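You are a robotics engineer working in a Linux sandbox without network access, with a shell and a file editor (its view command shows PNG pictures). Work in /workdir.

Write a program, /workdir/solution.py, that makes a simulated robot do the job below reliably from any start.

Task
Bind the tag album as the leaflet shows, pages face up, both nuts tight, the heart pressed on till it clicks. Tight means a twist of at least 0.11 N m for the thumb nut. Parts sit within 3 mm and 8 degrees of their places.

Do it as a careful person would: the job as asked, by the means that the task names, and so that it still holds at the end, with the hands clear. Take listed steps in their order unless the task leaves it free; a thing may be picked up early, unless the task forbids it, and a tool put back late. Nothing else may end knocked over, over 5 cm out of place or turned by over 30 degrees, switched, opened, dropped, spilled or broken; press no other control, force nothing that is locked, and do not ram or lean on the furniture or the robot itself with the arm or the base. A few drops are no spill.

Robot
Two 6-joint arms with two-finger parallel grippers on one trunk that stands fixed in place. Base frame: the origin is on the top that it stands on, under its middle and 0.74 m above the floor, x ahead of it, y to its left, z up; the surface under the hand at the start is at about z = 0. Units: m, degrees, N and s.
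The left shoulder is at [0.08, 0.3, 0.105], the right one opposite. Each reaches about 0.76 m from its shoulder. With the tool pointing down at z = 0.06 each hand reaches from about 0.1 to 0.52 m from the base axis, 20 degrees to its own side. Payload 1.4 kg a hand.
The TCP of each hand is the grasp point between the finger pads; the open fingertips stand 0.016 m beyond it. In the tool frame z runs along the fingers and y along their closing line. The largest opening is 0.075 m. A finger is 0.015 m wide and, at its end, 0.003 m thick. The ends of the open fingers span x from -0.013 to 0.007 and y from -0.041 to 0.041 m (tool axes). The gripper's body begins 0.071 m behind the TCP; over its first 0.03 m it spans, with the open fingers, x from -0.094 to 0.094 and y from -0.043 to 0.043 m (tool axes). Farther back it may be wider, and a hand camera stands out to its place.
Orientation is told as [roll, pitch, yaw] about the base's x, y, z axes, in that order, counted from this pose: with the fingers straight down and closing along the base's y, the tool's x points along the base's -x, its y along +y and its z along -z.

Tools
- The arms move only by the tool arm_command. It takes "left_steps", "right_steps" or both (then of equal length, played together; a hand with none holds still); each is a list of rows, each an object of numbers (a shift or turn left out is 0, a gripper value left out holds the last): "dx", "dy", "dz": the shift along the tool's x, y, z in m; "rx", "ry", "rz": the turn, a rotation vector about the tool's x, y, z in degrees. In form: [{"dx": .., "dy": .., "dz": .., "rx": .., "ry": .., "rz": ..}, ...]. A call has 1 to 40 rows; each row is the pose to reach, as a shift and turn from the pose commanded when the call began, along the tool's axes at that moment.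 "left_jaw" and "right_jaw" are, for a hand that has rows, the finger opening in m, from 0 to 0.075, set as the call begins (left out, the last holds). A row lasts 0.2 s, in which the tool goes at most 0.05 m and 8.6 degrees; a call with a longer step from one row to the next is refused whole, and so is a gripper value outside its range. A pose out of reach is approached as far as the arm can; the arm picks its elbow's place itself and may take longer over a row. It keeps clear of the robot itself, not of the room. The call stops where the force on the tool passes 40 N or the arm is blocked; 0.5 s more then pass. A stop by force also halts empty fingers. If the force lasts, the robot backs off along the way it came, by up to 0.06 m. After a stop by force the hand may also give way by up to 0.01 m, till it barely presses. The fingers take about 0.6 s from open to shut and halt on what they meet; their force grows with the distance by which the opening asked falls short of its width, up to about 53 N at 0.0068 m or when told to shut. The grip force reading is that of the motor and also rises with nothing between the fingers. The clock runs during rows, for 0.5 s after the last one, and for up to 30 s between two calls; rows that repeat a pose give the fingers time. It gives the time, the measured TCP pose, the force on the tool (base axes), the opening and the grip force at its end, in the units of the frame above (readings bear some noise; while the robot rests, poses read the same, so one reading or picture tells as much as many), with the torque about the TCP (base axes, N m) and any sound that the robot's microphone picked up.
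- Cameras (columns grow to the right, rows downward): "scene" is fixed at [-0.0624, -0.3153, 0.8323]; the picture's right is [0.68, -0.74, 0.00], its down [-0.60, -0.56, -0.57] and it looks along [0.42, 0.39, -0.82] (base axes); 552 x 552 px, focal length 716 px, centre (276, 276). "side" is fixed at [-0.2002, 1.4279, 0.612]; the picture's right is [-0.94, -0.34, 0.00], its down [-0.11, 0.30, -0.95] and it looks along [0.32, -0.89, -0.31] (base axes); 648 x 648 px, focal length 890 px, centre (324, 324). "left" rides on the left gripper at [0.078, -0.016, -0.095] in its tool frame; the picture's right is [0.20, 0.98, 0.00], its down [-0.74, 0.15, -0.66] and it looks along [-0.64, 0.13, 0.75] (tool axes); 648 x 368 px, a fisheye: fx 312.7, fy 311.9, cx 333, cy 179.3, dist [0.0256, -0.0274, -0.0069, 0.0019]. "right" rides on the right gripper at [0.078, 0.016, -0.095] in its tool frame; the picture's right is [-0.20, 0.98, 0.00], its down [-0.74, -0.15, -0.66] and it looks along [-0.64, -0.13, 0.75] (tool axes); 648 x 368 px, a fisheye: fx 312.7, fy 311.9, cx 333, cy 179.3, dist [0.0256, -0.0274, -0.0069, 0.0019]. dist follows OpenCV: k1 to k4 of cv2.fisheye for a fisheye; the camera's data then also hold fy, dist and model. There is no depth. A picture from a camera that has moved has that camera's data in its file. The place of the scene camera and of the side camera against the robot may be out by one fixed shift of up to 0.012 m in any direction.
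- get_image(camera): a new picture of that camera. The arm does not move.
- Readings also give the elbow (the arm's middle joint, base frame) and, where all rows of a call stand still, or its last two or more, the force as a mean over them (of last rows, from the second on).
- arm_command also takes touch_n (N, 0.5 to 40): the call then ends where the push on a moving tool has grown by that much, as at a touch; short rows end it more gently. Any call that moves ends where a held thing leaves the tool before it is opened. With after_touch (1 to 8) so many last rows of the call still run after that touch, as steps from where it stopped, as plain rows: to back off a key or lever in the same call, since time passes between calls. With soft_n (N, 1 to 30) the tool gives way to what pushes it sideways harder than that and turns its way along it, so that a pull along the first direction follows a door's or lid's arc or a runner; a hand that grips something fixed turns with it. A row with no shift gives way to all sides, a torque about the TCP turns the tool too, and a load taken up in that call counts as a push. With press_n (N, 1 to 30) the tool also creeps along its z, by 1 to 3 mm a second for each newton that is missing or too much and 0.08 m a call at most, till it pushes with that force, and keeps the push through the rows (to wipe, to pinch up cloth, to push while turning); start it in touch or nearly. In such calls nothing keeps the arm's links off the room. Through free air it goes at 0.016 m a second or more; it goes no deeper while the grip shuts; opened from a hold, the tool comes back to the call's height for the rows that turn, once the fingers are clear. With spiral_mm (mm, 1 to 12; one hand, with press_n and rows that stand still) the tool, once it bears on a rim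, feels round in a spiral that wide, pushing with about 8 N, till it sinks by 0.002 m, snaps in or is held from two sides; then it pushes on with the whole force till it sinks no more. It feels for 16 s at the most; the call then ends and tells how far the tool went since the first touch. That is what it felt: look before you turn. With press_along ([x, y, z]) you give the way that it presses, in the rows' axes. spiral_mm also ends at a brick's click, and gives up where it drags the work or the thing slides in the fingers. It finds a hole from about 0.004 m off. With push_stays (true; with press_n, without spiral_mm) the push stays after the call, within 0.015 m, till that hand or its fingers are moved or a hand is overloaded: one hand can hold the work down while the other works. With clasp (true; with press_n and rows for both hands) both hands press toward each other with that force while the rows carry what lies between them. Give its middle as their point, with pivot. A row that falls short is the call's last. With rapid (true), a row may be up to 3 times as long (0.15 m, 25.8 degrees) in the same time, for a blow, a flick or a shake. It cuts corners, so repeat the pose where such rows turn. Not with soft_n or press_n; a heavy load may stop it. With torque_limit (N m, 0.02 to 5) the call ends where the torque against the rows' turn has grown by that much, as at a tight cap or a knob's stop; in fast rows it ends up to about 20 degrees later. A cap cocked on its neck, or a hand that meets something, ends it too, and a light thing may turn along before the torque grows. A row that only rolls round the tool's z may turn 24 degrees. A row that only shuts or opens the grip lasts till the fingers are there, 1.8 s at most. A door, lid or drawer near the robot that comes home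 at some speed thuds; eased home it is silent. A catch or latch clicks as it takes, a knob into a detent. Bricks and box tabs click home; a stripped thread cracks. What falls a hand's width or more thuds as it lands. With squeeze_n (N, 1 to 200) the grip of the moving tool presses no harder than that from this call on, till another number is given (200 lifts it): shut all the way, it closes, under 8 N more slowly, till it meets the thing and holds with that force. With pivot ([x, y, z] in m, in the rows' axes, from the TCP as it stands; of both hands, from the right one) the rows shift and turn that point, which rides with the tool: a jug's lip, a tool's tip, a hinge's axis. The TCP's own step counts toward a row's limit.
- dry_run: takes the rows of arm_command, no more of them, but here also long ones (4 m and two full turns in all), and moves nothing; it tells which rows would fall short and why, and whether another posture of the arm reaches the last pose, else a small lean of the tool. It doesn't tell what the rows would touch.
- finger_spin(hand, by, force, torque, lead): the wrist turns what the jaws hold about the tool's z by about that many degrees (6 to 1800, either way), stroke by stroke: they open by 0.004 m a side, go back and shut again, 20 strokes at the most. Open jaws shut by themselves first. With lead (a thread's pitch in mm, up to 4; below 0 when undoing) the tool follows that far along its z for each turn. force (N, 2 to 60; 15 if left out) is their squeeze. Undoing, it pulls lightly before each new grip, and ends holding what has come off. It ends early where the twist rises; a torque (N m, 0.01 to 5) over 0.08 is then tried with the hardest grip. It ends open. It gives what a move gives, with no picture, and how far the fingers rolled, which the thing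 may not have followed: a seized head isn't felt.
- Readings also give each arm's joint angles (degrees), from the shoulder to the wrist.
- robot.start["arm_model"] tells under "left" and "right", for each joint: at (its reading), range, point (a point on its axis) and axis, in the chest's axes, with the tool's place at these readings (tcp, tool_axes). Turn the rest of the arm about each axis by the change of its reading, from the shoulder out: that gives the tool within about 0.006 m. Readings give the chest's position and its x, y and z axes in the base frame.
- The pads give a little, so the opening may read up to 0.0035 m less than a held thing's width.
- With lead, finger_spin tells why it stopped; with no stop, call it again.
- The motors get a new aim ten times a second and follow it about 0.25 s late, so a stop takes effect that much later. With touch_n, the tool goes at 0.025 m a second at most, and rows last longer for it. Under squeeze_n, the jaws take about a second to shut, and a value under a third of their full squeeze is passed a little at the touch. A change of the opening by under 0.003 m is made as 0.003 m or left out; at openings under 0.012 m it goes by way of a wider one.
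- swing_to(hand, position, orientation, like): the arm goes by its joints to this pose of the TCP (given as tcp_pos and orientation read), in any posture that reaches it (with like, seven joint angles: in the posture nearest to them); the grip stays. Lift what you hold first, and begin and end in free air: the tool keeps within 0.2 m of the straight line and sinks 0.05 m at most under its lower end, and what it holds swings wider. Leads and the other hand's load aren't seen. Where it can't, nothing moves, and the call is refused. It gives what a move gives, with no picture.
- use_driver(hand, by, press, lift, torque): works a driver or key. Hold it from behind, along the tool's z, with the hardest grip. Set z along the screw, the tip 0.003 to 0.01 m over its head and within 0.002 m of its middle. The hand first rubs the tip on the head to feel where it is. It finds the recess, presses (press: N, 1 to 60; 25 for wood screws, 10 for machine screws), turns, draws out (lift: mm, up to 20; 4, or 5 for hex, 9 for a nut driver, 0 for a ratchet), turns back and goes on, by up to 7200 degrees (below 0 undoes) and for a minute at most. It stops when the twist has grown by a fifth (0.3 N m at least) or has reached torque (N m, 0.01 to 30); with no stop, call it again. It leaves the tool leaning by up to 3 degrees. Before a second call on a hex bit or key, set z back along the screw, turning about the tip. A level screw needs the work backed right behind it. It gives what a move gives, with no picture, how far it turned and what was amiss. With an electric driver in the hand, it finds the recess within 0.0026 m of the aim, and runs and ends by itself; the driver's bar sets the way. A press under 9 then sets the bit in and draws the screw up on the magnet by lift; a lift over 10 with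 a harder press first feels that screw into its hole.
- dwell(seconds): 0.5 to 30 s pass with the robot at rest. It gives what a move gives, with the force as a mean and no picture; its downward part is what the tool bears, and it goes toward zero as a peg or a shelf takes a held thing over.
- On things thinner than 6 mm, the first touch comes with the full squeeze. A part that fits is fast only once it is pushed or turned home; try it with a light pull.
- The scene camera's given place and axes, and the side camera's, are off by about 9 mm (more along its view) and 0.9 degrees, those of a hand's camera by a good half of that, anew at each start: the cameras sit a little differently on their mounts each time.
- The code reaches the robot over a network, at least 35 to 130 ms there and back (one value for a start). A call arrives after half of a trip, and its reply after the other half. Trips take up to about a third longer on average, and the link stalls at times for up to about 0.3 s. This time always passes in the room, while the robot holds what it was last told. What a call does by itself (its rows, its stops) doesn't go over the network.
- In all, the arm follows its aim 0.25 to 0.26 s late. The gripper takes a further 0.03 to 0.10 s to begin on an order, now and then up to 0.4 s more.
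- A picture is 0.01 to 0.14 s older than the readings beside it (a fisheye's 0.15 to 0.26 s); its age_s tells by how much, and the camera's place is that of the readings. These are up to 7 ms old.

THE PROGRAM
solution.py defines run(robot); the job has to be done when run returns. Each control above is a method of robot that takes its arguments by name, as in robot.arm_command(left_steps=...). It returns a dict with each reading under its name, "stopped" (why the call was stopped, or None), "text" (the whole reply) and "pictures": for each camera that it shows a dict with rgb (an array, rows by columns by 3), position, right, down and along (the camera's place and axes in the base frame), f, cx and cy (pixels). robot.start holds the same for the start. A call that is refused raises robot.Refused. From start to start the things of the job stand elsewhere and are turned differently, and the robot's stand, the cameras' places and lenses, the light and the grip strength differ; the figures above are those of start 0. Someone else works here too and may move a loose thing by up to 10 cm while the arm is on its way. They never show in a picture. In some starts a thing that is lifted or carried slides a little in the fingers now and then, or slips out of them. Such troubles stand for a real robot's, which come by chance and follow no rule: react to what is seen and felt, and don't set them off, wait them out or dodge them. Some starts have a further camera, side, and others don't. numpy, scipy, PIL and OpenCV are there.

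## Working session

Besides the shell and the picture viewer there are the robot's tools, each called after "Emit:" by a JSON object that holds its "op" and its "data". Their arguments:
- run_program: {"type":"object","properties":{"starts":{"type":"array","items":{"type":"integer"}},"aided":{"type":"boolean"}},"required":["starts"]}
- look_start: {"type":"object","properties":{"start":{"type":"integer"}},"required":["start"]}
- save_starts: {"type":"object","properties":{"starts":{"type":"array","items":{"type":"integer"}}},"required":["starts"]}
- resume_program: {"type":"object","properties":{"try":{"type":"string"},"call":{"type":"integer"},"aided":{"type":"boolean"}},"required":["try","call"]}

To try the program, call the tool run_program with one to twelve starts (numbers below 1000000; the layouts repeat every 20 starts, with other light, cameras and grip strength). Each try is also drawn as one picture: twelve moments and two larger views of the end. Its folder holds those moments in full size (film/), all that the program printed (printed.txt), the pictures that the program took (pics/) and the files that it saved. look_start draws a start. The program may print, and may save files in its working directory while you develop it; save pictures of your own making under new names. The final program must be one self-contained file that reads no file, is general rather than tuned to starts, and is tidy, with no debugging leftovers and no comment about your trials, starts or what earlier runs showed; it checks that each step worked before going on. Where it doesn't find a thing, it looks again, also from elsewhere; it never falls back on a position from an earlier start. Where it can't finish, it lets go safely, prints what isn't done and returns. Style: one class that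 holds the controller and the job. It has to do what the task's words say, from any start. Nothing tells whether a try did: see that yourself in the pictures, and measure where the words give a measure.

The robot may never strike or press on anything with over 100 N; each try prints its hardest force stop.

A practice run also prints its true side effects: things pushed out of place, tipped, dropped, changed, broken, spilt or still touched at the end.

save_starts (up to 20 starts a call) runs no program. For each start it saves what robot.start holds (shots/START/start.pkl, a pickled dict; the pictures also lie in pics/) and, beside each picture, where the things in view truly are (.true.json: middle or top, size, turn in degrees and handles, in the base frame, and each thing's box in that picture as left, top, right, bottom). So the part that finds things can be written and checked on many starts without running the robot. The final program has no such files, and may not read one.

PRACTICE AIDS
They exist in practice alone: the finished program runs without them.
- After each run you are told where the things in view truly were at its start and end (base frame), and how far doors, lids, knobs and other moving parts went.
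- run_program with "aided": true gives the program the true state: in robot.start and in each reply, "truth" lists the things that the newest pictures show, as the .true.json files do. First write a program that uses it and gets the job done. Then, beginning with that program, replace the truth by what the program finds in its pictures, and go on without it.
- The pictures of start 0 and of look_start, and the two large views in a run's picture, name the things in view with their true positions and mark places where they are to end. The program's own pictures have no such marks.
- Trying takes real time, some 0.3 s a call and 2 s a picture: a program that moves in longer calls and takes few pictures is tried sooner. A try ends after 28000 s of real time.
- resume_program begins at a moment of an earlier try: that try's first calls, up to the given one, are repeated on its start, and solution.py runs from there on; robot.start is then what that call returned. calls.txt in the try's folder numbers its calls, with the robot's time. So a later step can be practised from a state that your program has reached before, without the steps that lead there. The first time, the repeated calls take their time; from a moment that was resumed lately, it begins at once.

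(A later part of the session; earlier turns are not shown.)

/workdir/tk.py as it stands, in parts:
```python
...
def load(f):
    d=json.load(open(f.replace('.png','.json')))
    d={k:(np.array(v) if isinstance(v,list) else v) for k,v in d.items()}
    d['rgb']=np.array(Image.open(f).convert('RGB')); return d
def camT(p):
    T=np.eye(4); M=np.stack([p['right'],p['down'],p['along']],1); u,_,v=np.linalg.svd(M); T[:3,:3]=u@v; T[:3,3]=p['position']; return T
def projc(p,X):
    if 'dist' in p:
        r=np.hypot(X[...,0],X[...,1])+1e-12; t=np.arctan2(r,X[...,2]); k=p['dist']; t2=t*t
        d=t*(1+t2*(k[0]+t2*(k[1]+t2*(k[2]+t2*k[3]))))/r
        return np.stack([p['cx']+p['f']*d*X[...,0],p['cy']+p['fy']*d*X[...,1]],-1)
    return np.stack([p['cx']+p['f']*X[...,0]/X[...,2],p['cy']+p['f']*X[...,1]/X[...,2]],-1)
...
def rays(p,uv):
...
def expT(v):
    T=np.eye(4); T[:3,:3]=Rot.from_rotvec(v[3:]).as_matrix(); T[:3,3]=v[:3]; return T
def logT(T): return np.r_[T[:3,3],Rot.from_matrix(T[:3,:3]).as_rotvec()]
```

View /workdir/v/a.png

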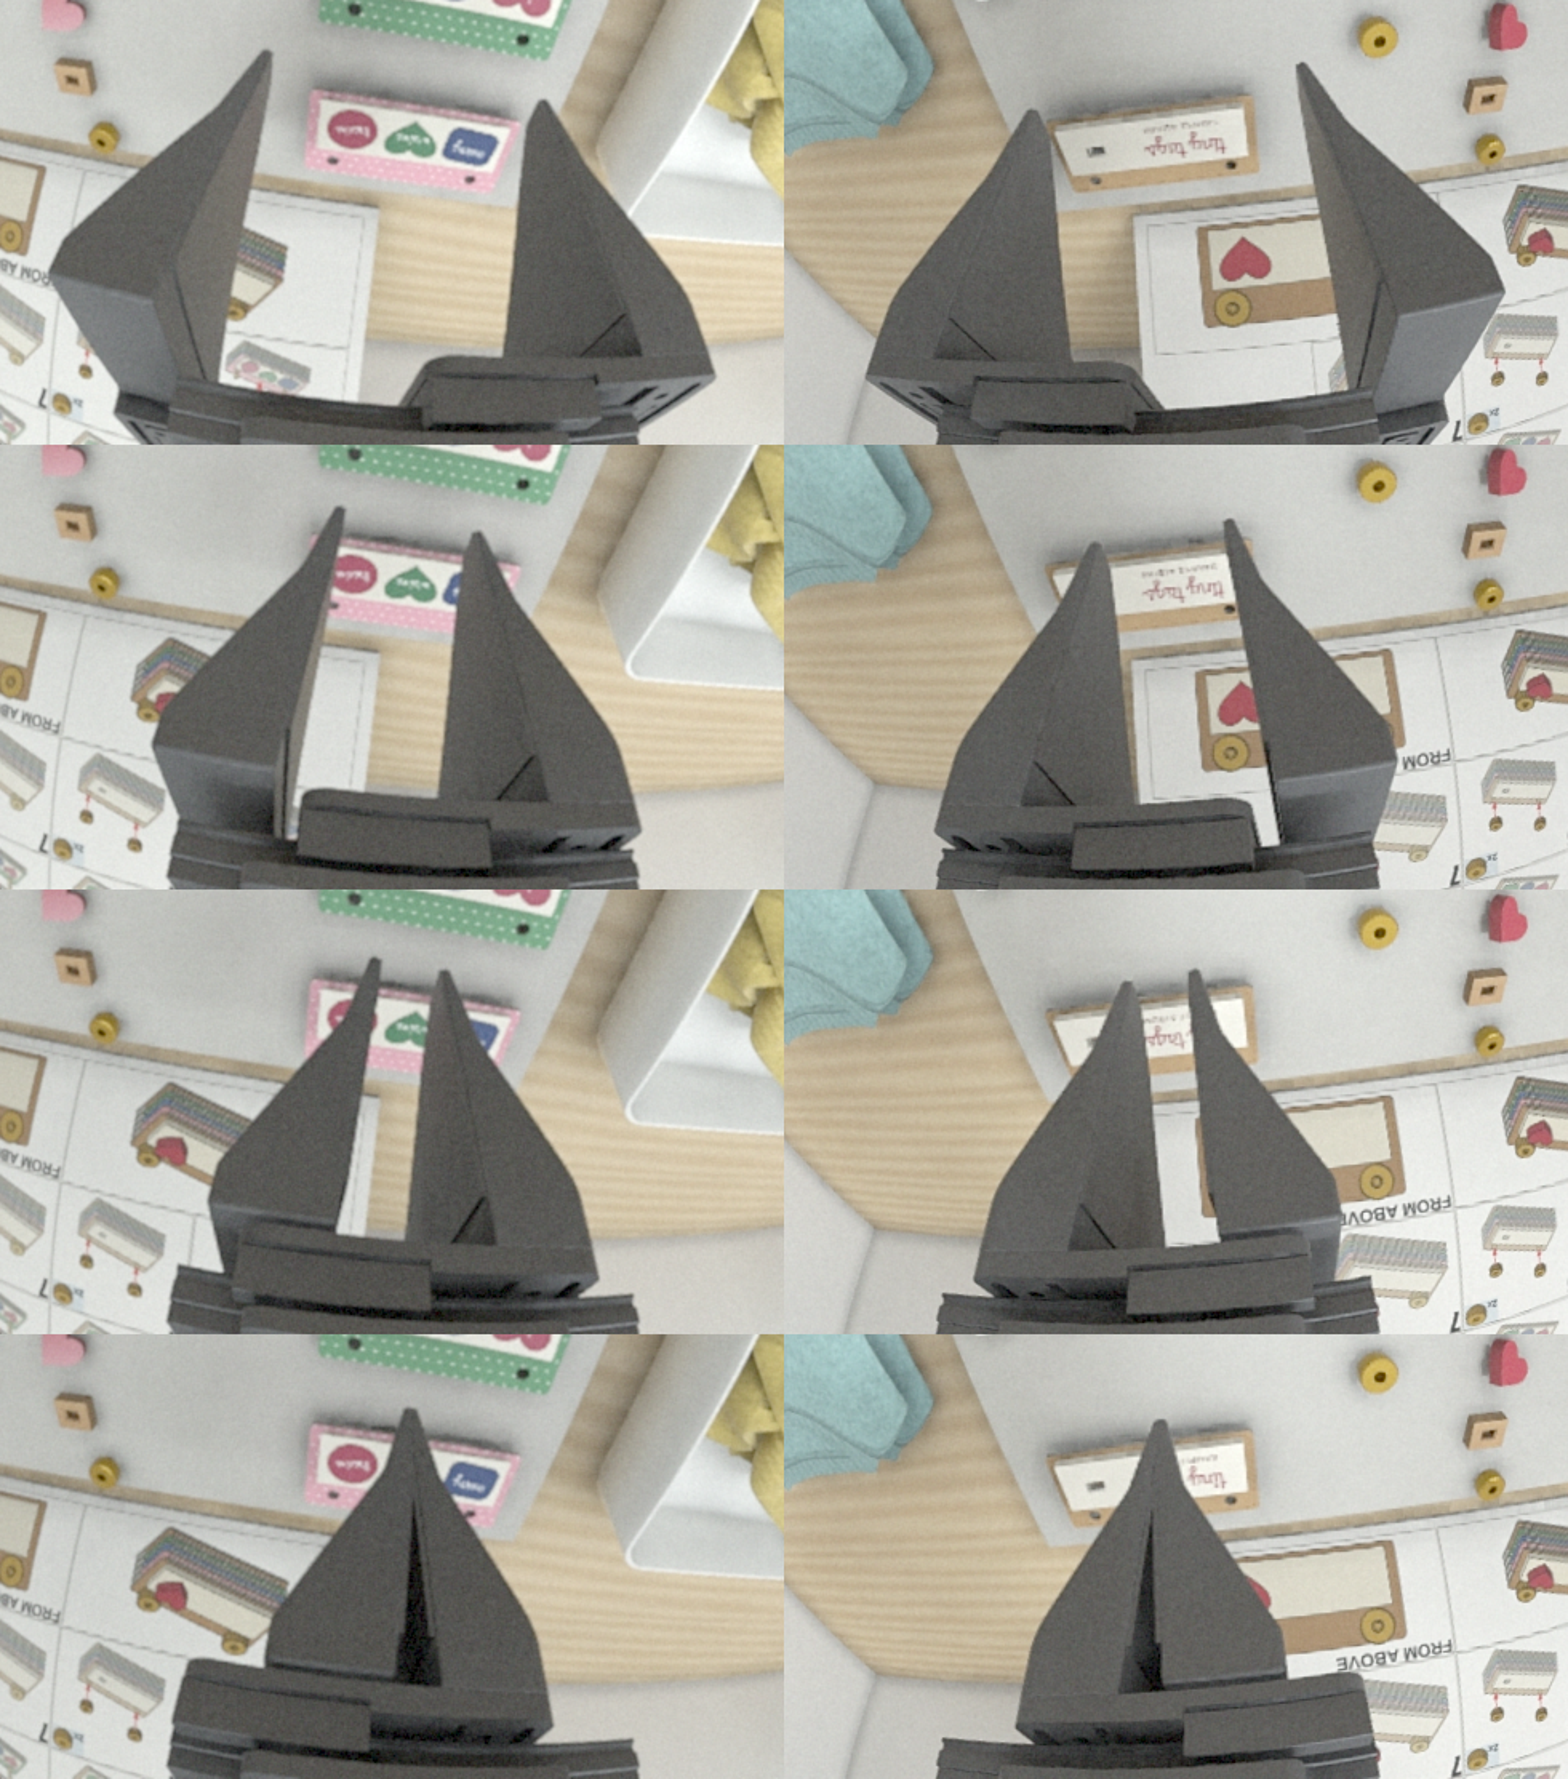

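```bash
cd /workdir; cat > vis0.py <<'EOF'
import numpy as np, cv2
from types import SimpleNamespace as NS
from scipy.spatial.transform import Rotation as Rot
from tk import projc, rays, camT, expT, logT, load
GREY=(175,177,173); WOOD=(180,140,100); KRAFT=(165,128,88); CREAM=(228,228,218); WHITE=(222,225,228); BRASS=(140,105,25); DARK=(45,42,42)
RED=(165,65,95); NAVY=(58,72,122); LEAF=(70,128,92); DESK=(190,165,120)
PAGE=dict(green=(80,148,102),blue=(75,118,185),pink=(232,165,188))
def trans(x=0,y=0,z=0,yaw=0): return expT([x,y,z,0,0,np.radians(yaw)])
def apply(T,X): return X@T[:3,:3].T+T[:3,3]
def seg(a,b,n): return np.linspace(a,b,n,endpoint=False)
def arc(c,r,a,b,n):
    t=np.radians(seg(a,b,n)); return np.c_[c[0]+r*np.cos(t),c[1]+r*np.sin(t)]
def put(o,x,y,yaw=0):
    c,s=np.cos(np.radians(yaw)),np.sin(np.radians(yaw)); return o@np.array([[c,s],[-s,c]])+[x,y]
def box(a,b,na,nb,r=0):
    a,b=a/2,b/2; o=[]
    for k,(p,q,n) in enumerate([(a,b,nb),(b,a,na)]*2):
        s=seg((p,r-q),(p,q-r),n)
        if r: s=np.vstack([s,arc((p-r,q-r),r,0,90,3)])
        o.append(put(s,0,0,90*k))
    return np.vstack(o)
def disc(r,n=16): return arc((0,0),r,0,360,n)
def valentine(a,b,c=1):
    t=seg(0,2*np.pi,36)
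    return np.c_[b*(13*np.cos(t)-5*np.cos(2*t)-2*np.cos(3*t)-np.cos(4*t))/16,a*np.sin(t)**3]
def lobed(lx,ly,r,tip):
    d=np.hypot(lx+tip,ly); end=np.degrees(np.arctan2(-ly,-tip-lx)-np.arccos(r/d))+360
    st=-np.degrees(np.arcsin(min(ly/r,1)))
    a=arc((lx,ly),r,st,end,11); e=arc((lx,ly),r,end,end+1,1)[0]
    h=np.vstack([a,seg(e,(-tip,0),7)])
    return np.vstack([h,[(-tip,0)],h[:0:-1]*[1,-1]])
def prism(o,z0,z1,col,marks=(),w=1.,post=False,side=0.62):
    return NS(o=o/1000,z0=z0/1000,z1=z1/1000,col=np.array(col,float),marks=[(m/1000,np.array(c,float)) for m,c in marks],w=w,post=post,side=side)
G=dict(bz=10.7,pz=18.7,pt=3,lt=3.5,hx=20,hy=41,hr=3.2,lx=-7.7,la=33.5,lb=101,ty=32.3,tx=-7.6,tr=13.4,ra=24,rb=28,rr=5.5,r1=-4.5,r2=2,r3=8,
 Hx=5,Hy=6.5,Hr=7.7,Ht=12.5,H1=-5,bt=3.,nx=37,ny=65,nw=8,ng=34,nz=19,ft=3,fl=6,sx=-7,sy=-32,sa=5.5,sb=9,fla=33.5,flb=101,flx=-7.7,
 railx=32,railw=8,railc=-184,raill=170,kx=95,ky=0,ka=22,kb=26,kz=20,ksa=5.5,ksb=9,st=4,pr=2.6,ptop=47.6,cr=4,scr=3,bx=0,by=0,ax=-35,ay=0)
def shapes(g):
    g=NS(**g); S={}
    holes=lambda x:[(put(disc(g.hr),x,s*g.hy),DARK) for s in(1,-1)]
    def label(tags):
        m=[]
        for (k,c),y,yaw in zip(tags,(g.ty,0,-g.ty),(g.r1,g.r2,g.r3)):
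            o={'o':disc(g.tr,28),'r':box(g.ra,g.rb,5,6,g.rr),'h':lobed(g.Hx,g.Hy,g.Hr,g.Ht)}[k]
            m.append((put(o,g.tx,y,yaw),c))
        return m
    lab=put(box(g.la,g.lb,11,33),g.lx,0); sheet=box(56,112,16,34,g.cr)
    tags=dict(green=[('h',RED),('o',NAVY),('r',LEAF)],blue=[('h',LEAF),('o',RED),('r',NAVY)],pink=[('r',NAVY),('h',LEAF),('o',RED)])
    for c in PAGE: S[c]=[prism(sheet,0,g.pt,PAGE[c],holes(g.hx),.5),prism(lab,g.pt,g.pt+g.lt,CREAM,label(tags[c]),.7)]
    S['back']=[prism(sheet,0,g.bt,KRAFT,(),.3),prism(lab,g.bt,g.bt+g.lt,CREAM,label(tags['green']),.7)]+[prism(put(disc(g.pr,24),g.hx,s*g.hy),g.bt,g.ptop-g.bz,BRASS,post=True,side=.9,w=.5) for s in(1,-1)]
    S['front']=[prism(sheet,0,g.ft,KRAFT,holes(g.hx),.5),prism(put(box(g.fla,g.flb,11,33),g.flx,0),g.ft,g.ft+g.fl,CREAM,[(put(box(g.sa,g.sb,2,3),g.sx,g.sy),DARK)],.7)]
    S['strip']=[prism(box(16,112,4,34,g.scr),0,g.st,WHITE,holes(0),.7)]
    b=[prism(put(box(300,560,40,70),g.bx,g.by),0,g.bz,GREY,w=.5)]
    for s in(1,-1):
        b.append(prism(put(box(2*g.nx,g.nw,24,3),-35,s*(g.ny-g.nw/2)),g.bz,g.nz+.01,WOOD,w=.5))
        for q in(1,-1): b.append(prism(put(box(g.nw,g.ny-g.nw-g.ng,3,8),-35+q*(g.nx-g.nw/2),s*(g.ny-g.nw+g.ng)/2),g.bz,g.nz,WOOD,w=.5))
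        b.append(prism(put(box(g.railw,g.raill,3,50),-65+s*g.railx,g.railc),g.bz,g.pz,WOOD,w=.5))
    b.append(prism(put(box(g.ka,g.kb,7,8),g.kx,g.ky),g.bz,g.kz,WOOD,[(put(box(g.ksa,g.ksb,2,3),g.kx,g.ky),DARK)],w=.5))
    S['board']=b
    return S
def layout(g):
    S=shapes(g); z=g['pz']/1000
    L=[('board',S['board'],np.eye(4)),('back',S['back'],trans(g['ax']/1000,g['ay']/1000,g['bz']/1000)),('front',S['front'],trans(.095,-.195,z))]
    L+=[(c,S[c],trans(x,.2,z)) for c,x in(('blue',-.095),('green',.005),('pink',.1))]
    L+=[('strip%d'%k,S['strip'],trans(-.065,-.115-.046*k,z,90)) for k in range(4)]
    return L
def lift(o,z): return np.c_[o,np.full(len(o),z)]
def project(p,X):
    if 'dist' not in p: return projc(p,np.c_[X[:,:2],np.maximum(X[:,2],.01)])
    r=np.hypot(X[:,0],X[:,1])+1e-12; t=np.arctan2(r,X[:,2]); k=p['dist']; t2=np.minimum(t,1.3)**2
    d=t*(1+t2*(k[0]+t2*(k[1]+t2*(k[2]+t2*k[3]))))/r
    return np.c_[p['cx']+p['f']*d*X[:,0],p['cy']+p['fy']*d*X[:,1]]
def fill(ids,uv,k): cv2.fillPoly(ids,[np.round(np.clip(uv,-4000,4000)*16).astype(np.int32)],int(k),cv2.LINE_8,4)
def points(L):
    """all candidate sample points, in a fixed order"""
    out=[]
    for name,shape,T in L:
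        for q in shape:
            mid=lambda o:(o+np.roll(o,-1,0))/2
            P=[lift(mid(q.o),q.z1),lift(mid(q.o),q.z0)]+[lift(mid(m),q.z1) for m,c in q.marks]
            if q.post: P+=[lift(q.o,z) for z in np.linspace(q.z0,q.z1,14)[1:-1]]
            out.append(apply(T,np.vstack(P)))
    return np.vstack(out)
def render(p,C,L,mask):
    H,W=p['rgb'].shape[:2]; ids=np.zeros((H,W),np.int32); cols=[np.array(DESK,float),np.zeros(3)]
    Ci=np.linalg.inv(C); items=[]; n=0
    for b,(name,shape,T) in enumerate(L):
        for q in shape:
            items.append((apply(T,lift(q.o,q.z1))[:,2].mean(),n,b,q,Ci@T)); n+=len(q.o)*(14 if q.post else 2)+sum(len(m) for m,c in q.marks)
    face=np.full(n,-1); tan=np.zeros((n,3)); wt=np.zeros(n); body=np.zeros(n,int); kind=np.zeros(n,int)
    for _,i,b,q,M in sorted(items,key=lambda t:t[0]):
        eye=np.linalg.inv(M)[:3,3]; N=len(q.o); d=np.roll(q.o,-1,0)-q.o
        front=((eye[:2]-q.o)*np.c_[d[:,1],-d[:,0]]).sum(1)>0
        top=project(p,apply(M,lift(q.o,q.z1))); bot=project(p,apply(M,lift(q.o,q.z0)))
        ks=len(cols); cols+=[q.col*q.side,q.col]
        for a in np.flatnonzero(front&~np.roll(front,1)):
            r=(a+np.arange(np.argmin(np.roll(front,-a))+1))%N
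            fill(ids,np.vstack([top[r],bot[r[::-1]]]),ks)
        fill(ids,top,ks+1); i0=i
        face[i:i+N]=ks+1; tan[i:i+N]=lift(d,0)@M[:3,:3].T; wt[i:i+N]=q.w*np.where(front,.6,1); kind[i:i+N]=np.where(front,1,0); i+=N
        face[i:i+N]=np.where(front,ks,-1); tan[i:i+N]=tan[i-N:i]; wt[i:i+N]=q.w*.3; kind[i:i+N]=2; i+=N
        for m,c in q.marks:
            fill(ids,project(p,apply(M,lift(m,q.z1))),len(cols)); k=len(m)
            face[i:i+k]=len(cols); tan[i:i+k]=lift(np.roll(m,-1,0)-m,0)@M[:3,:3].T; wt[i:i+k]=1; kind[i:i+k]=3 if k>16 else 4; cols.append(c); i+=k
        if q.post:
            face[i:i+12*N]=np.tile(np.where(front!=np.roll(front,1),ks,-1),12); tan[i:i+12*N]=M[:3,2]*(q.z1-q.z0)/13; wt[i:i+12*N]=q.w; kind[i:i+12*N]=5; i+=12*N
        body[i0:i]=b
    ids[mask]=1
    return NS(ids=ids,cols=np.array(cols),face=face,tan=tan,wt=wt,body=body,kind=kind)
def prep(p):
    im=p['rgb'].astype(np.float32); g=cv2.GaussianBlur(im,(0,0),2)
    lum=g.mean(2); sat=(g.max(2)-g.min(2))/(lum+1)
    ok=(lum>np.percentile(lum,50))&(sat<np.percentile(sat[lum>np.percentile(lum,50)],50))
    im=im*(np.array(GREY)/np.median(g[ok],0)).astype(np.float32)
    p['im']=cv2.GaussianBlur(im,(0,0),0.7)
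    m=cv2.GaussianBlur(im,(0,0),1.2); dark=((m.max(2)<85)&(m.max(2)-m.min(2)<28)).astype(np.uint8)
    dark=cv2.morphologyEx(dark,cv2.MORPH_CLOSE,np.ones((5,5)))
    n,lab,st,_=cv2.connectedComponentsWithStats(cv2.morphologyEx(dark,cv2.MORPH_OPEN,np.ones((3,3))))
    big=np.flatnonzero(st[:,4]>1500)[1:]
    p['mask']=cv2.dilate(np.isin(lab,big).astype(np.uint8),np.ones((7,7)))>0
def look_up(a,uv):
    i=np.round(uv).astype(int); ok=(i[:,0]>=2)&(i[:,0]<a.shape[1]-2)&(i[:,1]>=2)&(i[:,1]<a.shape[0]-2)
    return np.where(ok,a[np.clip(i[:,1],0,a.shape[0]-1),np.clip(i[:,0],0,a.shape[1]-1)],1)
def search(im,uv,n,dc,reach):
    s=np.arange(-reach-1,reach+1.01,.5); t=np.c_[-n[:,1],n[:,0]]; prof=0
    for k in(-1.2,0,1.2):
        q=(uv[:,None]+k*t[:,None]+s[None,:,None]*n[:,None]).astype(np.float32)
        prof=prof+cv2.remap(im,q[...,0],q[...,1],cv2.INTER_CUBIC,borderMode=cv2.BORDER_REPLICATE)/3
    size=np.linalg.norm(dc,axis=1); g=((prof[:,2:]-prof[:,:-2])*(dc/size[:,None])[:,None]).sum(2); s=s[1:-1]
    peak=(g[:,1:-1]>=g[:,2:])&(g[:,1:-1]>g[:,:-2])
    sc=np.where(peak,np.minimum(g[:,1:-1],size[:,None]*.3)*np.exp(-.5*(s[1:-1]/reach)**2*1.5),0); j=sc.argmax(1)+1; r=np.arange(len(j))
    a,b,c=g[r,j-1],g[r,j],g[r,j+1]
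    off=s[j]+.25*(a-c)/np.minimum(a-2*b+c,-1e-6)
    return off,np.where(sc.max(1)>0,np.clip((b-4)/20,0,1)*np.clip(b/(size*.15),0,1),0)
def match(p,C,L,reach):
    R=render(p,C,L,p['mask']); X=apply(np.linalg.inv(C),points(L)); i=np.flatnonzero(R.face>=0)
    uv=project(p,X[i]); t=project(p,X[i]+R.tan[i]/2)-project(p,X[i]-R.tan[i]/2); ln=np.linalg.norm(t,axis=1)+1e-9; n=np.c_[t[:,1],-t[:,0]]/ln[:,None]
    a,b=look_up(R.ids,uv-1.6*n),look_up(R.ids,uv+1.6*n); a2,b2=look_up(R.ids,uv-2.8*n),look_up(R.ids,uv+2.8*n)
    dc=R.cols[b]-R.cols[a]
    ok=((a==R.face[i])!=(b==R.face[i]))&(a!=1)&(b!=1)&(a2!=1)&(b2!=1)&(np.linalg.norm(dc,axis=1)>25)
    w=R.wt[i]*np.sqrt(np.minimum(ln/4,1))*np.where((a==a2)&(b==b2),1,.4)
    i,uv,n,dc,w=i[ok],uv[ok],n[ok],dc[ok],w[ok]
    if not len(i): return None
    off,q=search(p['im'],uv,n,dc,reach); ok=q>0
    return NS(i=i[ok],obs=(uv+off[:,None]*n)[ok],n=n[ok],w=(w*q)[ok],pol=np.sign(dc.sum(1))[ok],kind=R.kind[i][ok],body=R.body[i][ok],total=w.sum())
def solve(p,C,C0,sig,X,obs,n,w,scale,iters=5):
    for _ in range(iters):
        Y=apply(np.linalg.inv(C),X); uv=project(p,Y); r=((uv-obs)*n).sum(1)
        g=np.stack([((project(p,Y+e*1e-5)-uv)*n).sum(1)/1e-5 for e in np.eye(3)],1)
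        J=-np.c_[g,np.cross(Y,g)]; ww=w*w/(1+(r/scale)**2)/max(scale,.5)**2
        A=J.T@(J*ww[:,None])+np.diag(1/sig**2); C=C@expT(-np.linalg.solve(A,J.T@(ww*r)+logT(np.linalg.inv(C0)@C)/sig**2))
    return C,r,np.linalg.inv(A)
def coarse(p,C,L,sig,reach=40,h=15):
    R=render(p,C,L,p['mask']); syn=cv2.GaussianBlur(R.cols[R.ids].astype(np.float32),(0,0),1.3); im=cv2.GaussianBlur(p['im'],(0,0),1.)
    f=lambda a:np.dstack([a.mean(2),a[...,0]-a[...,1],a[...,0]-a[...,2]])
    syn,im=f(syn),np.pad(f(im),((reach,reach),(reach,reach),(0,0)),mode='edge')
    free=cv2.erode((R.ids!=1).astype(np.uint8),np.ones((2*h+5,2*h+5)),borderValue=0)
    sc=sum(cv2.cornerMinEigenVal(np.ascontiguousarray(syn[...,k]),2*h-7) for k in range(3))*free
    U=[];V=[]
    for _ in range(50):
        y,x=np.unravel_index(sc.argmax(),sc.shape)
        if sc[y,x]<5: break
        cv2.circle(sc,(int(x),int(y)),18,0,-1)
        m=cv2.matchTemplate(im[y-h:y+h+2*reach+1,x-h:x+h+2*reach+1],syn[y-h:y+h+1,x-h:x+h+1],cv2.TM_CCOEFF_NORMED)
        _,best,_,(u,v)=cv2.minMaxLoc(m)
        if best>.55: U.append((x,y)); V.append((x+u-reach,y+v-reach))
    if len(U)<4: return C,0
    U=np.array(U,float);V=np.array(V,float); d=rays(p,U)@C[:3,:3].T; X=C[:3,3]+d*((0.021-C[2,3])/d[:,2])[:,None]
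    best=(0,C); rng=np.random.default_rng(0); n2=lambda k:np.tile(np.eye(2),(k,1)); rep=lambda a:np.repeat(a,2,0)
    for _ in range(30):
        s=rng.choice(len(U),3,replace=False); D=solve(p,C,C,sig,rep(X[s]),rep(V[s]),n2(3),np.full(6,30.),60,2)[0]
        e=np.linalg.norm(project(p,apply(np.linalg.inv(D),X))-V,axis=1); k=(1/(1+(e/4)**2)).sum()
        if k>best[0]: best=(k,D)
    D=solve(p,best[1],C,sig,rep(X),rep(V),n2(len(X)),np.ones(2*len(X)),2.5)[0]
    e=np.linalg.norm(project(p,apply(np.linalg.inv(D),X))-V,axis=1)
    return D,(e<3).sum()
SIG=np.r_[[.012]*3,[.05]*3]
def locate(p,C0,L,do_coarse=True):
    C=C0; k=0
    if do_coarse: C,k=coarse(p,C0,L,SIG)
    P=points(L)
    for reach,scale in((6,2),(4,1),(2.5,.6)):
        m=match(p,C,L,reach); C,r,cov=solve(p,C,C0,SIG,P[m.i],m.obs,m.n,m.w,scale)
    m.r=r; m.cov=cov; m.k=k; m.good=(m.w*(abs(r)<1)).sum()/m.total
    return C,m
def overlay(p,C,L,m,s=2):
    im=cv2.resize(p['rgb'],None,fx=s,fy=s,interpolation=cv2.INTER_CUBIC); uv=project(p,apply(np.linalg.inv(C),points(L)[m.i])); r=((uv-m.obs)*m.n).sum(1)
    for (u,v),e in zip((uv+.5)*s-.5,r): cv2.circle(im,(int(u*16),int(v*16)),14,(0,255,0) if abs(e)<.6 else (255,0,255),-1,cv2.LINE_AA,4)
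    return im
EOF
cat > t3.py <<'EOF'
from vis0 import *
import pickle,time
from PIL import Image
L=layout(G); out=[]
for s in(0,8,4):
    D=pickle.load(open(f'runs/003_start{s}/log.pkl','rb')); B=trans(*D['B'])
    for e in D['log']:
        if e['tag'][0]=='jaw': continue
        p=e['pic']; prep(p); C0=np.linalg.inv(B)@camT(p); t=time.time(); C,m=locate(p,C0,L)
        e.update(C=C,C0=C0,s=s,m=m); out.append(e); d=logT(np.linalg.inv(C0)@C)
        if s==0 or m.good<.45: print(s,e['h'],m.k,round(m.good,2),np.round(d[:3]*1e3,1),np.round(np.degrees(d[3:]),1),round(time.time()-t,1))
pickle.dump(out,open('cal.pkl','wb'))
Image.fromarray(np.vstack([np.hstack([overlay(out[i]['pic'],out[i]['C'],L,out[i]['m'],1.5) for i in r]) for r in((5,12),(28,33),(40,70))])).save('v/a.png')
EOF
python3 t3.py
```

```text
0 left 49 0.79 [-0.7  4.6 -2.9] [ 0.2 -0.3  0.6] 0.2
0 left 50 0.8 [ 1.5  4.6 -2.1] [ 0.2 -0.   0.8] 0.2
0 left 50 0.81 [ 1.7  5.2 -1.5] [ 0.1 -0.2  1. ] 0.2
0 left 49 0.79 [-0.5  3.9 -1.9] [-0.2 -0.6  0.6] 0.2
0 left 50 0.75 [ 1.3  4.2 -2.4] [0.  0.1 0.8] 0.2
0 left 50 0.76 [ 1.2  4.8 -1.6] [ 0.  -0.1  0.9] 0.2
0 left 46 0.77 [-1.2  4.2 -1.9] [-0.1 -0.4  0.6] 0.2
0 left 49 0.78 [ 2.3  2.8 -2.8] [-0.3 -0.1  0.7] 0.2
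0 left 48 0.75 [ 1.8  4.3 -1.5] [-0.2 -0.2  0.9] 0.2
0 left 44 0.73 [ 1.9  6.1 -1. ] [ 0.8 -0.3  1. ] 0.2
0 left 42 0.69 [ 2.1  5.  -1.9] [ 0.8 -0.4  1. ] 0.2
0 left 45 0.73 [ 2.7  5.9 -0.9] [ 1.  -0.3  0.8] 0.2
0 left 43 0.69 [-1.1  8.1 -2.5] [1.5 0.8 1.6] 0.2
0 left 45 0.69 [ 2.3  4.9 -1.9] [ 0.9 -0.3  1. ] 0.2
0 left 50 0.72 [ 2.8  5.6 -1.1] [ 1.  -0.3  0.8] 0.2
0 left 46 0.67 [-1.9  8.5 -2.4] [1.4 0.7 1.9] 0.2
0 left 42 0.65 [ 2.3  7.3 -3.9] [ 1.1 -0.2  1.5] 0.2
0 left 49 0.72 [ 2.6  5.8 -1.3] [ 0.9 -0.3  0.8] 0.2
0 left 48 0.69 [-1.1  7.9 -2.3] [1.1 0.4 1.7] 0.2
0 left 47 0.75 [ 0.9  1.4 -1.6] [ 0.1 -0.3  1.2] 0.2
0 left 46 0.76 [-0.7  3.  -0.9] [ 0.1 -0.2  1. ] 0.2
0 left 46 0.76 [1.4 3.8 0.1] [ 0.3 -0.1  0.9] 0.2
0 left 44 0.73 [ 0.9  3.2 -1.1] [ 0.5 -0.5  1.4] 0.2
0 left 49 0.79 [-0.3  2.4 -1.2] [-0.  -0.3  0.9] 0.2
0 left 34 0.7 [ 0.2  2.6 -1. ] [ 0.3 -0.4  1.2] 0.2
0 left 48 0.82 [ 0.   4.4 -2.9] [ 0.  -0.3  0.5] 0.2
0 right 47 0.79 [ 3.2 -1.3 -5.2] [ 0.1  2.1 -2.1] 0.2
0 right 49 0.76 [ 1.5 -1.7 -3.8] [ 0.2  1.6 -2. ] 0.2
0 right 44 0.7 [-0.1 -3.2 -4.1] [ 0.1  1.6 -2.4] 0.2
0 right 45 0.68 [ 0.2 -1.2 -3.7] [ 0.4  1.7 -2. ] 0.2
0 right 47 0.69 [ 1.2 -3.  -5.7] [-0.3  1.9 -1.8] 0.2
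0 right 43 0.69 [ 0.2 -3.2 -6.3] [-0.1  1.8 -2. ] 0.2
0 right 44 0.71 [ 1.5 -1.5 -4.7] [ 0.1  1.7 -1.9] 0.2
0 right 43 0.7 [ 0.3  0.1 -3.9] [-0.1  2.  -2.1] 0.2
0 right 37 0.7 [-0.  -1.2 -5.6] [-0.   2.1 -2. ] 0.2
0 right 28 0.62 [ 1.3  1.9 -5.5] [ 0.7  2.  -2. ] 0.2
0 right 44 0.71 [ 1.  -0.6 -4. ] [ 0.2  2.  -2.1] 0.2
0 right 44 0.78 [ 0.3 -1.  -3.2] [ 0.7  2.3 -2.1] 0.2
0 right 44 0.74 [-0.9 -2.2 -4.8] [ 0.7  2.4 -2.1] 0.2
0 right 44 0.75 [-1.8 -2.  -3.4] [ 0.9  2.1 -2. ] 0.2
0 right 41 0.7 [-0.9 -2.1 -3.5] [ 0.9  2.3 -2.1] 0.2
0 right 39 0.7 [-0.5 -2.3 -5. ] [ 0.7  2.3 -2.2] 0.2
0 right 45 0.76 [-2.2 -2.2 -3.8] [ 0.7  2.1 -2. ] 0.2
0 right 48 0.74 [-0.3 -1.4 -3.4] [ 0.8  2.4 -2. ] 0.2
0 right 46 0.73 [-1.6 -2.6 -4.9] [ 1.   2.2 -2.2] 0.2
0 right 49 0.77 [-2.2 -1.9 -3.1] [ 0.8  2.1 -2. ] 0.2
0 right 47 0.74 [-2.3 -2.2 -3.9] [ 0.9  2.2 -1.9] 0.2
0 right 45 0.72 [-0.8 -4.5 -2.5] [ 0.5  1.7 -2.8] 0.2
0 right 48 0.78 [ 0.8 -3.1 -3.2] [ 0.6  2.  -2.6] 0.2
0 right 47 0.78 [ 1.  -3.1 -2.8] [ 0.6  2.  -2.6] 0.2
0 right 49 0.75 [-0.2 -4.3 -2.6] [ 0.4  1.7 -2.8] 0.2
0 right 43 0.74 [ 1.5 -3.9 -3. ] [ 0.3  1.8 -2.8] 0.2
0 right 36 0.6 [ 0.6 -0.7 -4.5] [ 0.6  1.7 -3.3] 0.2
0 right 47 0.81 [ 2.2 -0.3 -5.1] [ 0.1  1.9 -1.8] 0.2
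```

View /workdir/v/a.png

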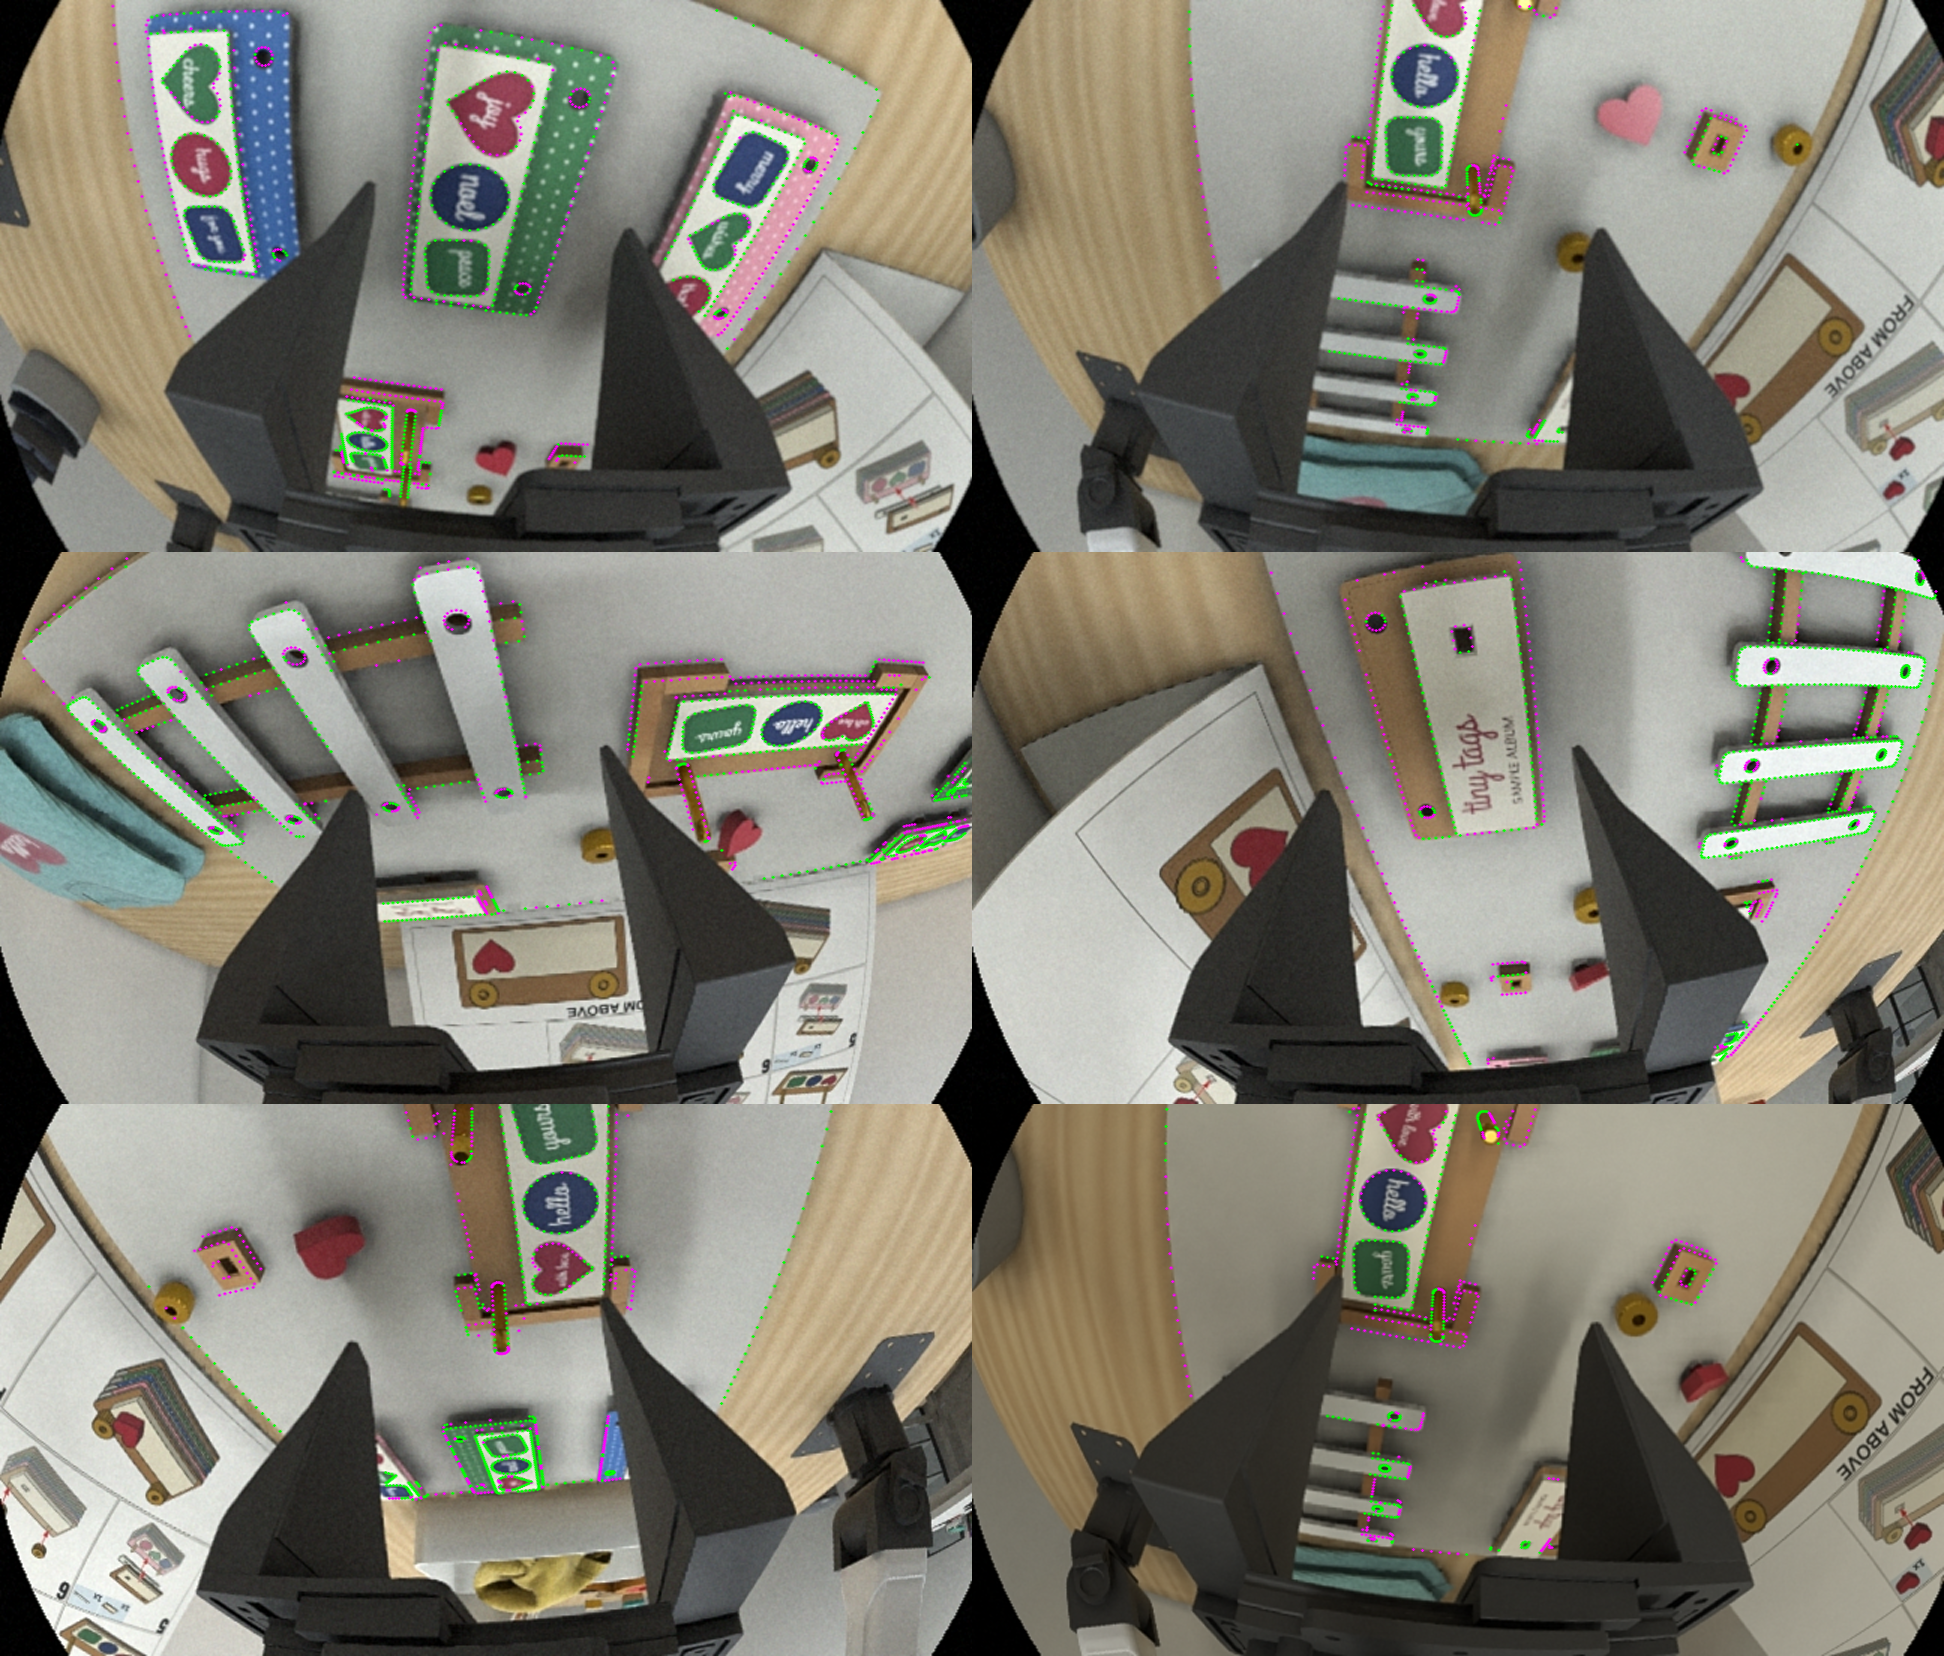

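```bash
cd /workdir; cat > ba.py <<'EOF'
from vis0 import *
import pickle,sys,json,os
E=pickle.load(open('cal.pkl','rb')); g=dict(G)
if os.path.exists('g.json'): g.update(json.load(open('g.json')))
keys=[k for k in g if k not in('pz',)]
cams=sorted({(e['s'],e['h']) for e in E}); INT=['cx','cy','f','fy']
intr={c:np.zeros(5) for c in cams}; FREE=float(sys.argv[1])
for it in range(7):
    L=layout(g); P=points(L); dP=np.stack([(points(layout({**g,k:g[k]+.01}))-P)/.01 for k in keys],2)
    n=len(keys)+5*len(cams); A=np.zeros((n,n)); b=np.zeros(n); RR=[];KK=[]
    for e in E:
        c=(e['s'],e['h']); p=dict(e['pic'])
        for k,v in zip(INT,intr[c]): p[k]=p[k]+v
        m=match(p,e['C'],L,4 if it<3 else 2.5); m.obs=m.obs-intr[c][4]*m.pol[:,None]*m.n; sc=1.5 if it<2 else .5
        C,r,_=solve(p,e['C'],e['C0'],SIG,P[m.i],m.obs,m.n,m.w,sc); e['C']=C
        Y=apply(np.linalg.inv(C),P[m.i]); uv=project(p,Y); r=((uv-m.obs)*m.n).sum(1)
        gr=np.stack([((project(p,Y+d*1e-5)-uv)*m.n).sum(1)/1e-5 for d in np.eye(3)],1); Jc=-np.c_[gr,np.cross(Y,gr)]
        J=np.zeros((len(r),n)); J[:,:len(keys)]=np.einsum('ni,nik->nk',gr@C[:3,:3].T,dP[m.i]); o=len(keys)+5*cams.index(c)
        J[:,o:o+5]=np.c_[m.n,m.n[:,0]*(uv[:,0]-p['cx'])/p['f'],m.n[:,1]*(uv[:,1]-p['cy'])/p['fy'],m.pol]
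        w=m.w**2/(1+(r/sc)**2); U=Jc.T@(Jc*w[:,None]); W=J.T@(Jc*w[:,None]); K=W@np.linalg.inv(U)
        A+=J.T@(J*w[:,None])-K@W.T; b+=J.T@(w*r)-K@(Jc.T@(w*r)); RR.append(r); KK.append(m.kind)
    A+=np.diag([1.]*len(keys)+([FREE]*4+[1.])*len(cams)); d=-np.linalg.solve(A,b)
    for k,v in zip(keys,d): g[k]+=v
    for j,c in enumerate(cams): intr[c]+=d[len(keys)+5*j:len(keys)+5*j+5]
    RR=np.concatenate(RR);KK=np.concatenate(KK); print(it,[round(np.median(abs(RR[KK==k])),3) for k in range(6)])
print({k:round(float(v),2) for k,v in g.items()})
for c in cams: print(c,np.round(intr[c],2),[[e['pic'][k] for k in INT+['dist']] for e in E if (e['s'],e['h'])==c][0])
json.dump(g,open('g.json','w')); pickle.dump(E,open('cal.pkl','wb'))
EOF
time python3 ba.py 1
```

```text
0 [np.float64(0.434), np.float64(0.428), np.float64(1.168), np.float64(0.271), np.float64(0.474), np.float64(0.702)]
1 [np.float64(0.209), np.float64(0.257), np.float64(0.725), np.float64(0.153), np.float64(0.202), np.float64(0.299)]
2 [np.float64(0.17), np.float64(0.22), np.float64(0.682), np.float64(0.143), np.float64(0.176), np.float64(0.26)]
3 [np.float64(0.162), np.float64(0.214), np.float64(0.552), np.float64(0.14), np.float64(0.171), np.float64(0.249)]
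4 [np.float64(0.161), np.float64(0.216), np.float64(0.565), np.float64(0.139), np.float64(0.17), np.float64(0.252)]
5 [np.float64(0.161), np.float64(0.216), np.float64(0.568), np.float64(0.139), np.float64(0.17), np.float64(0.248)]
6 [np.float64(0.161), np.float64(0.217), np.float64(0.57), np.float64(0.139), np.float64(0.171), np.float64(0.25)]
{'bz': 10.31, 'pz': 18.7, 'pt': 3.28, 'lt': 3.51, 'hx': 19.06, 'hy': 40.01, 'hr': 3.38, 'lx': -8.51, 'la': 32.87, 'lb': 99.8, 'ty': 32.01, 'tx': -8.44, 'tr': 13.56, 'ra': 24.09, 'rb': 28.17, 'rr': 5.8, 'r1': -5.95, 'r2': 1.02, 'r3': 7.93, 'Hx': 4.97, 'Hy': 7.27, 'Hr': 7.53, 'Ht': 12.6, 'H1': -5.0, 'bt': 3.66, 'nx': 36.55, 'ny': 64.45, 'nw': 7.81, 'ng': 34.11, 'nz': 16.77, 'ft': 3.31, 'fl': 5.68, 'sx': -8.4, 'sy': -30.79, 'sa': 5.89, 'sb': 9.0, 'fla': 32.91, 'flb': 99.86, 'flx': -8.43, 'railx': 32.02, 'railw': 7.72, 'railc': -183.97, 'raill': 169.73, 'kx': 89.96, 'ky': 0.17, 'ka': 20.55, 'kb': 24.06, 'kz': 19.37, 'ksa': 6.21, 'ksb': 9.64, 'st': 4.26, 'pr': 2.94, 'ptop': 47.37, 'cr': 3.1, 'scr': 3.26, 'bx': 0.13, 'by': 0.09, 'ax': -35.05, 'ay': -0.01}
(0, 'left') [ 0.57 -0.13 -0.06 -0.82 -0.21] [333.0, 179.3, 312.7, 311.9, array([ 0.0256, -0.0274, -0.0069,  0.0019])]
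(0, 'right') [ 0.75  0.    0.14 -0.3  -0.09] [333.0, 179.3, 312.7, 311.9, array([ 0.0256, -0.0274, -0.0069,  0.0019])]
(4, 'left') [ 0.45 -0.14 -0.11 -0.87 -0.29] [333.0, 179.3, 312.7, 311.9, array([ 0.0256, -0.0274, -0.0069,  0.0019])]
(4, 'right') [ 0.8  -0.09  0.21 -0.19 -0.16] [333.0, 179.3, 312.7, 311.9, array([ 0.0256, -0.0274, -0.0069,  0.0019])]
(8, 'left') [ 0.53 -0.03  0.01 -0.66 -0.09] [333.0, 179.3, 312.7, 311.9, array([ 0.0256, -0.0274, -0.0069,  0.0019])]
(8, 'right') [ 0.79 -0.07  0.13 -0.41 -0.15] [333.0, 179.3, 312.7, 311.9, array([ 0.0256, -0.0274, -0.0069,  0.0019])]
real	0m27.198s
user	0m48.526s
sys	0m1.097s
```

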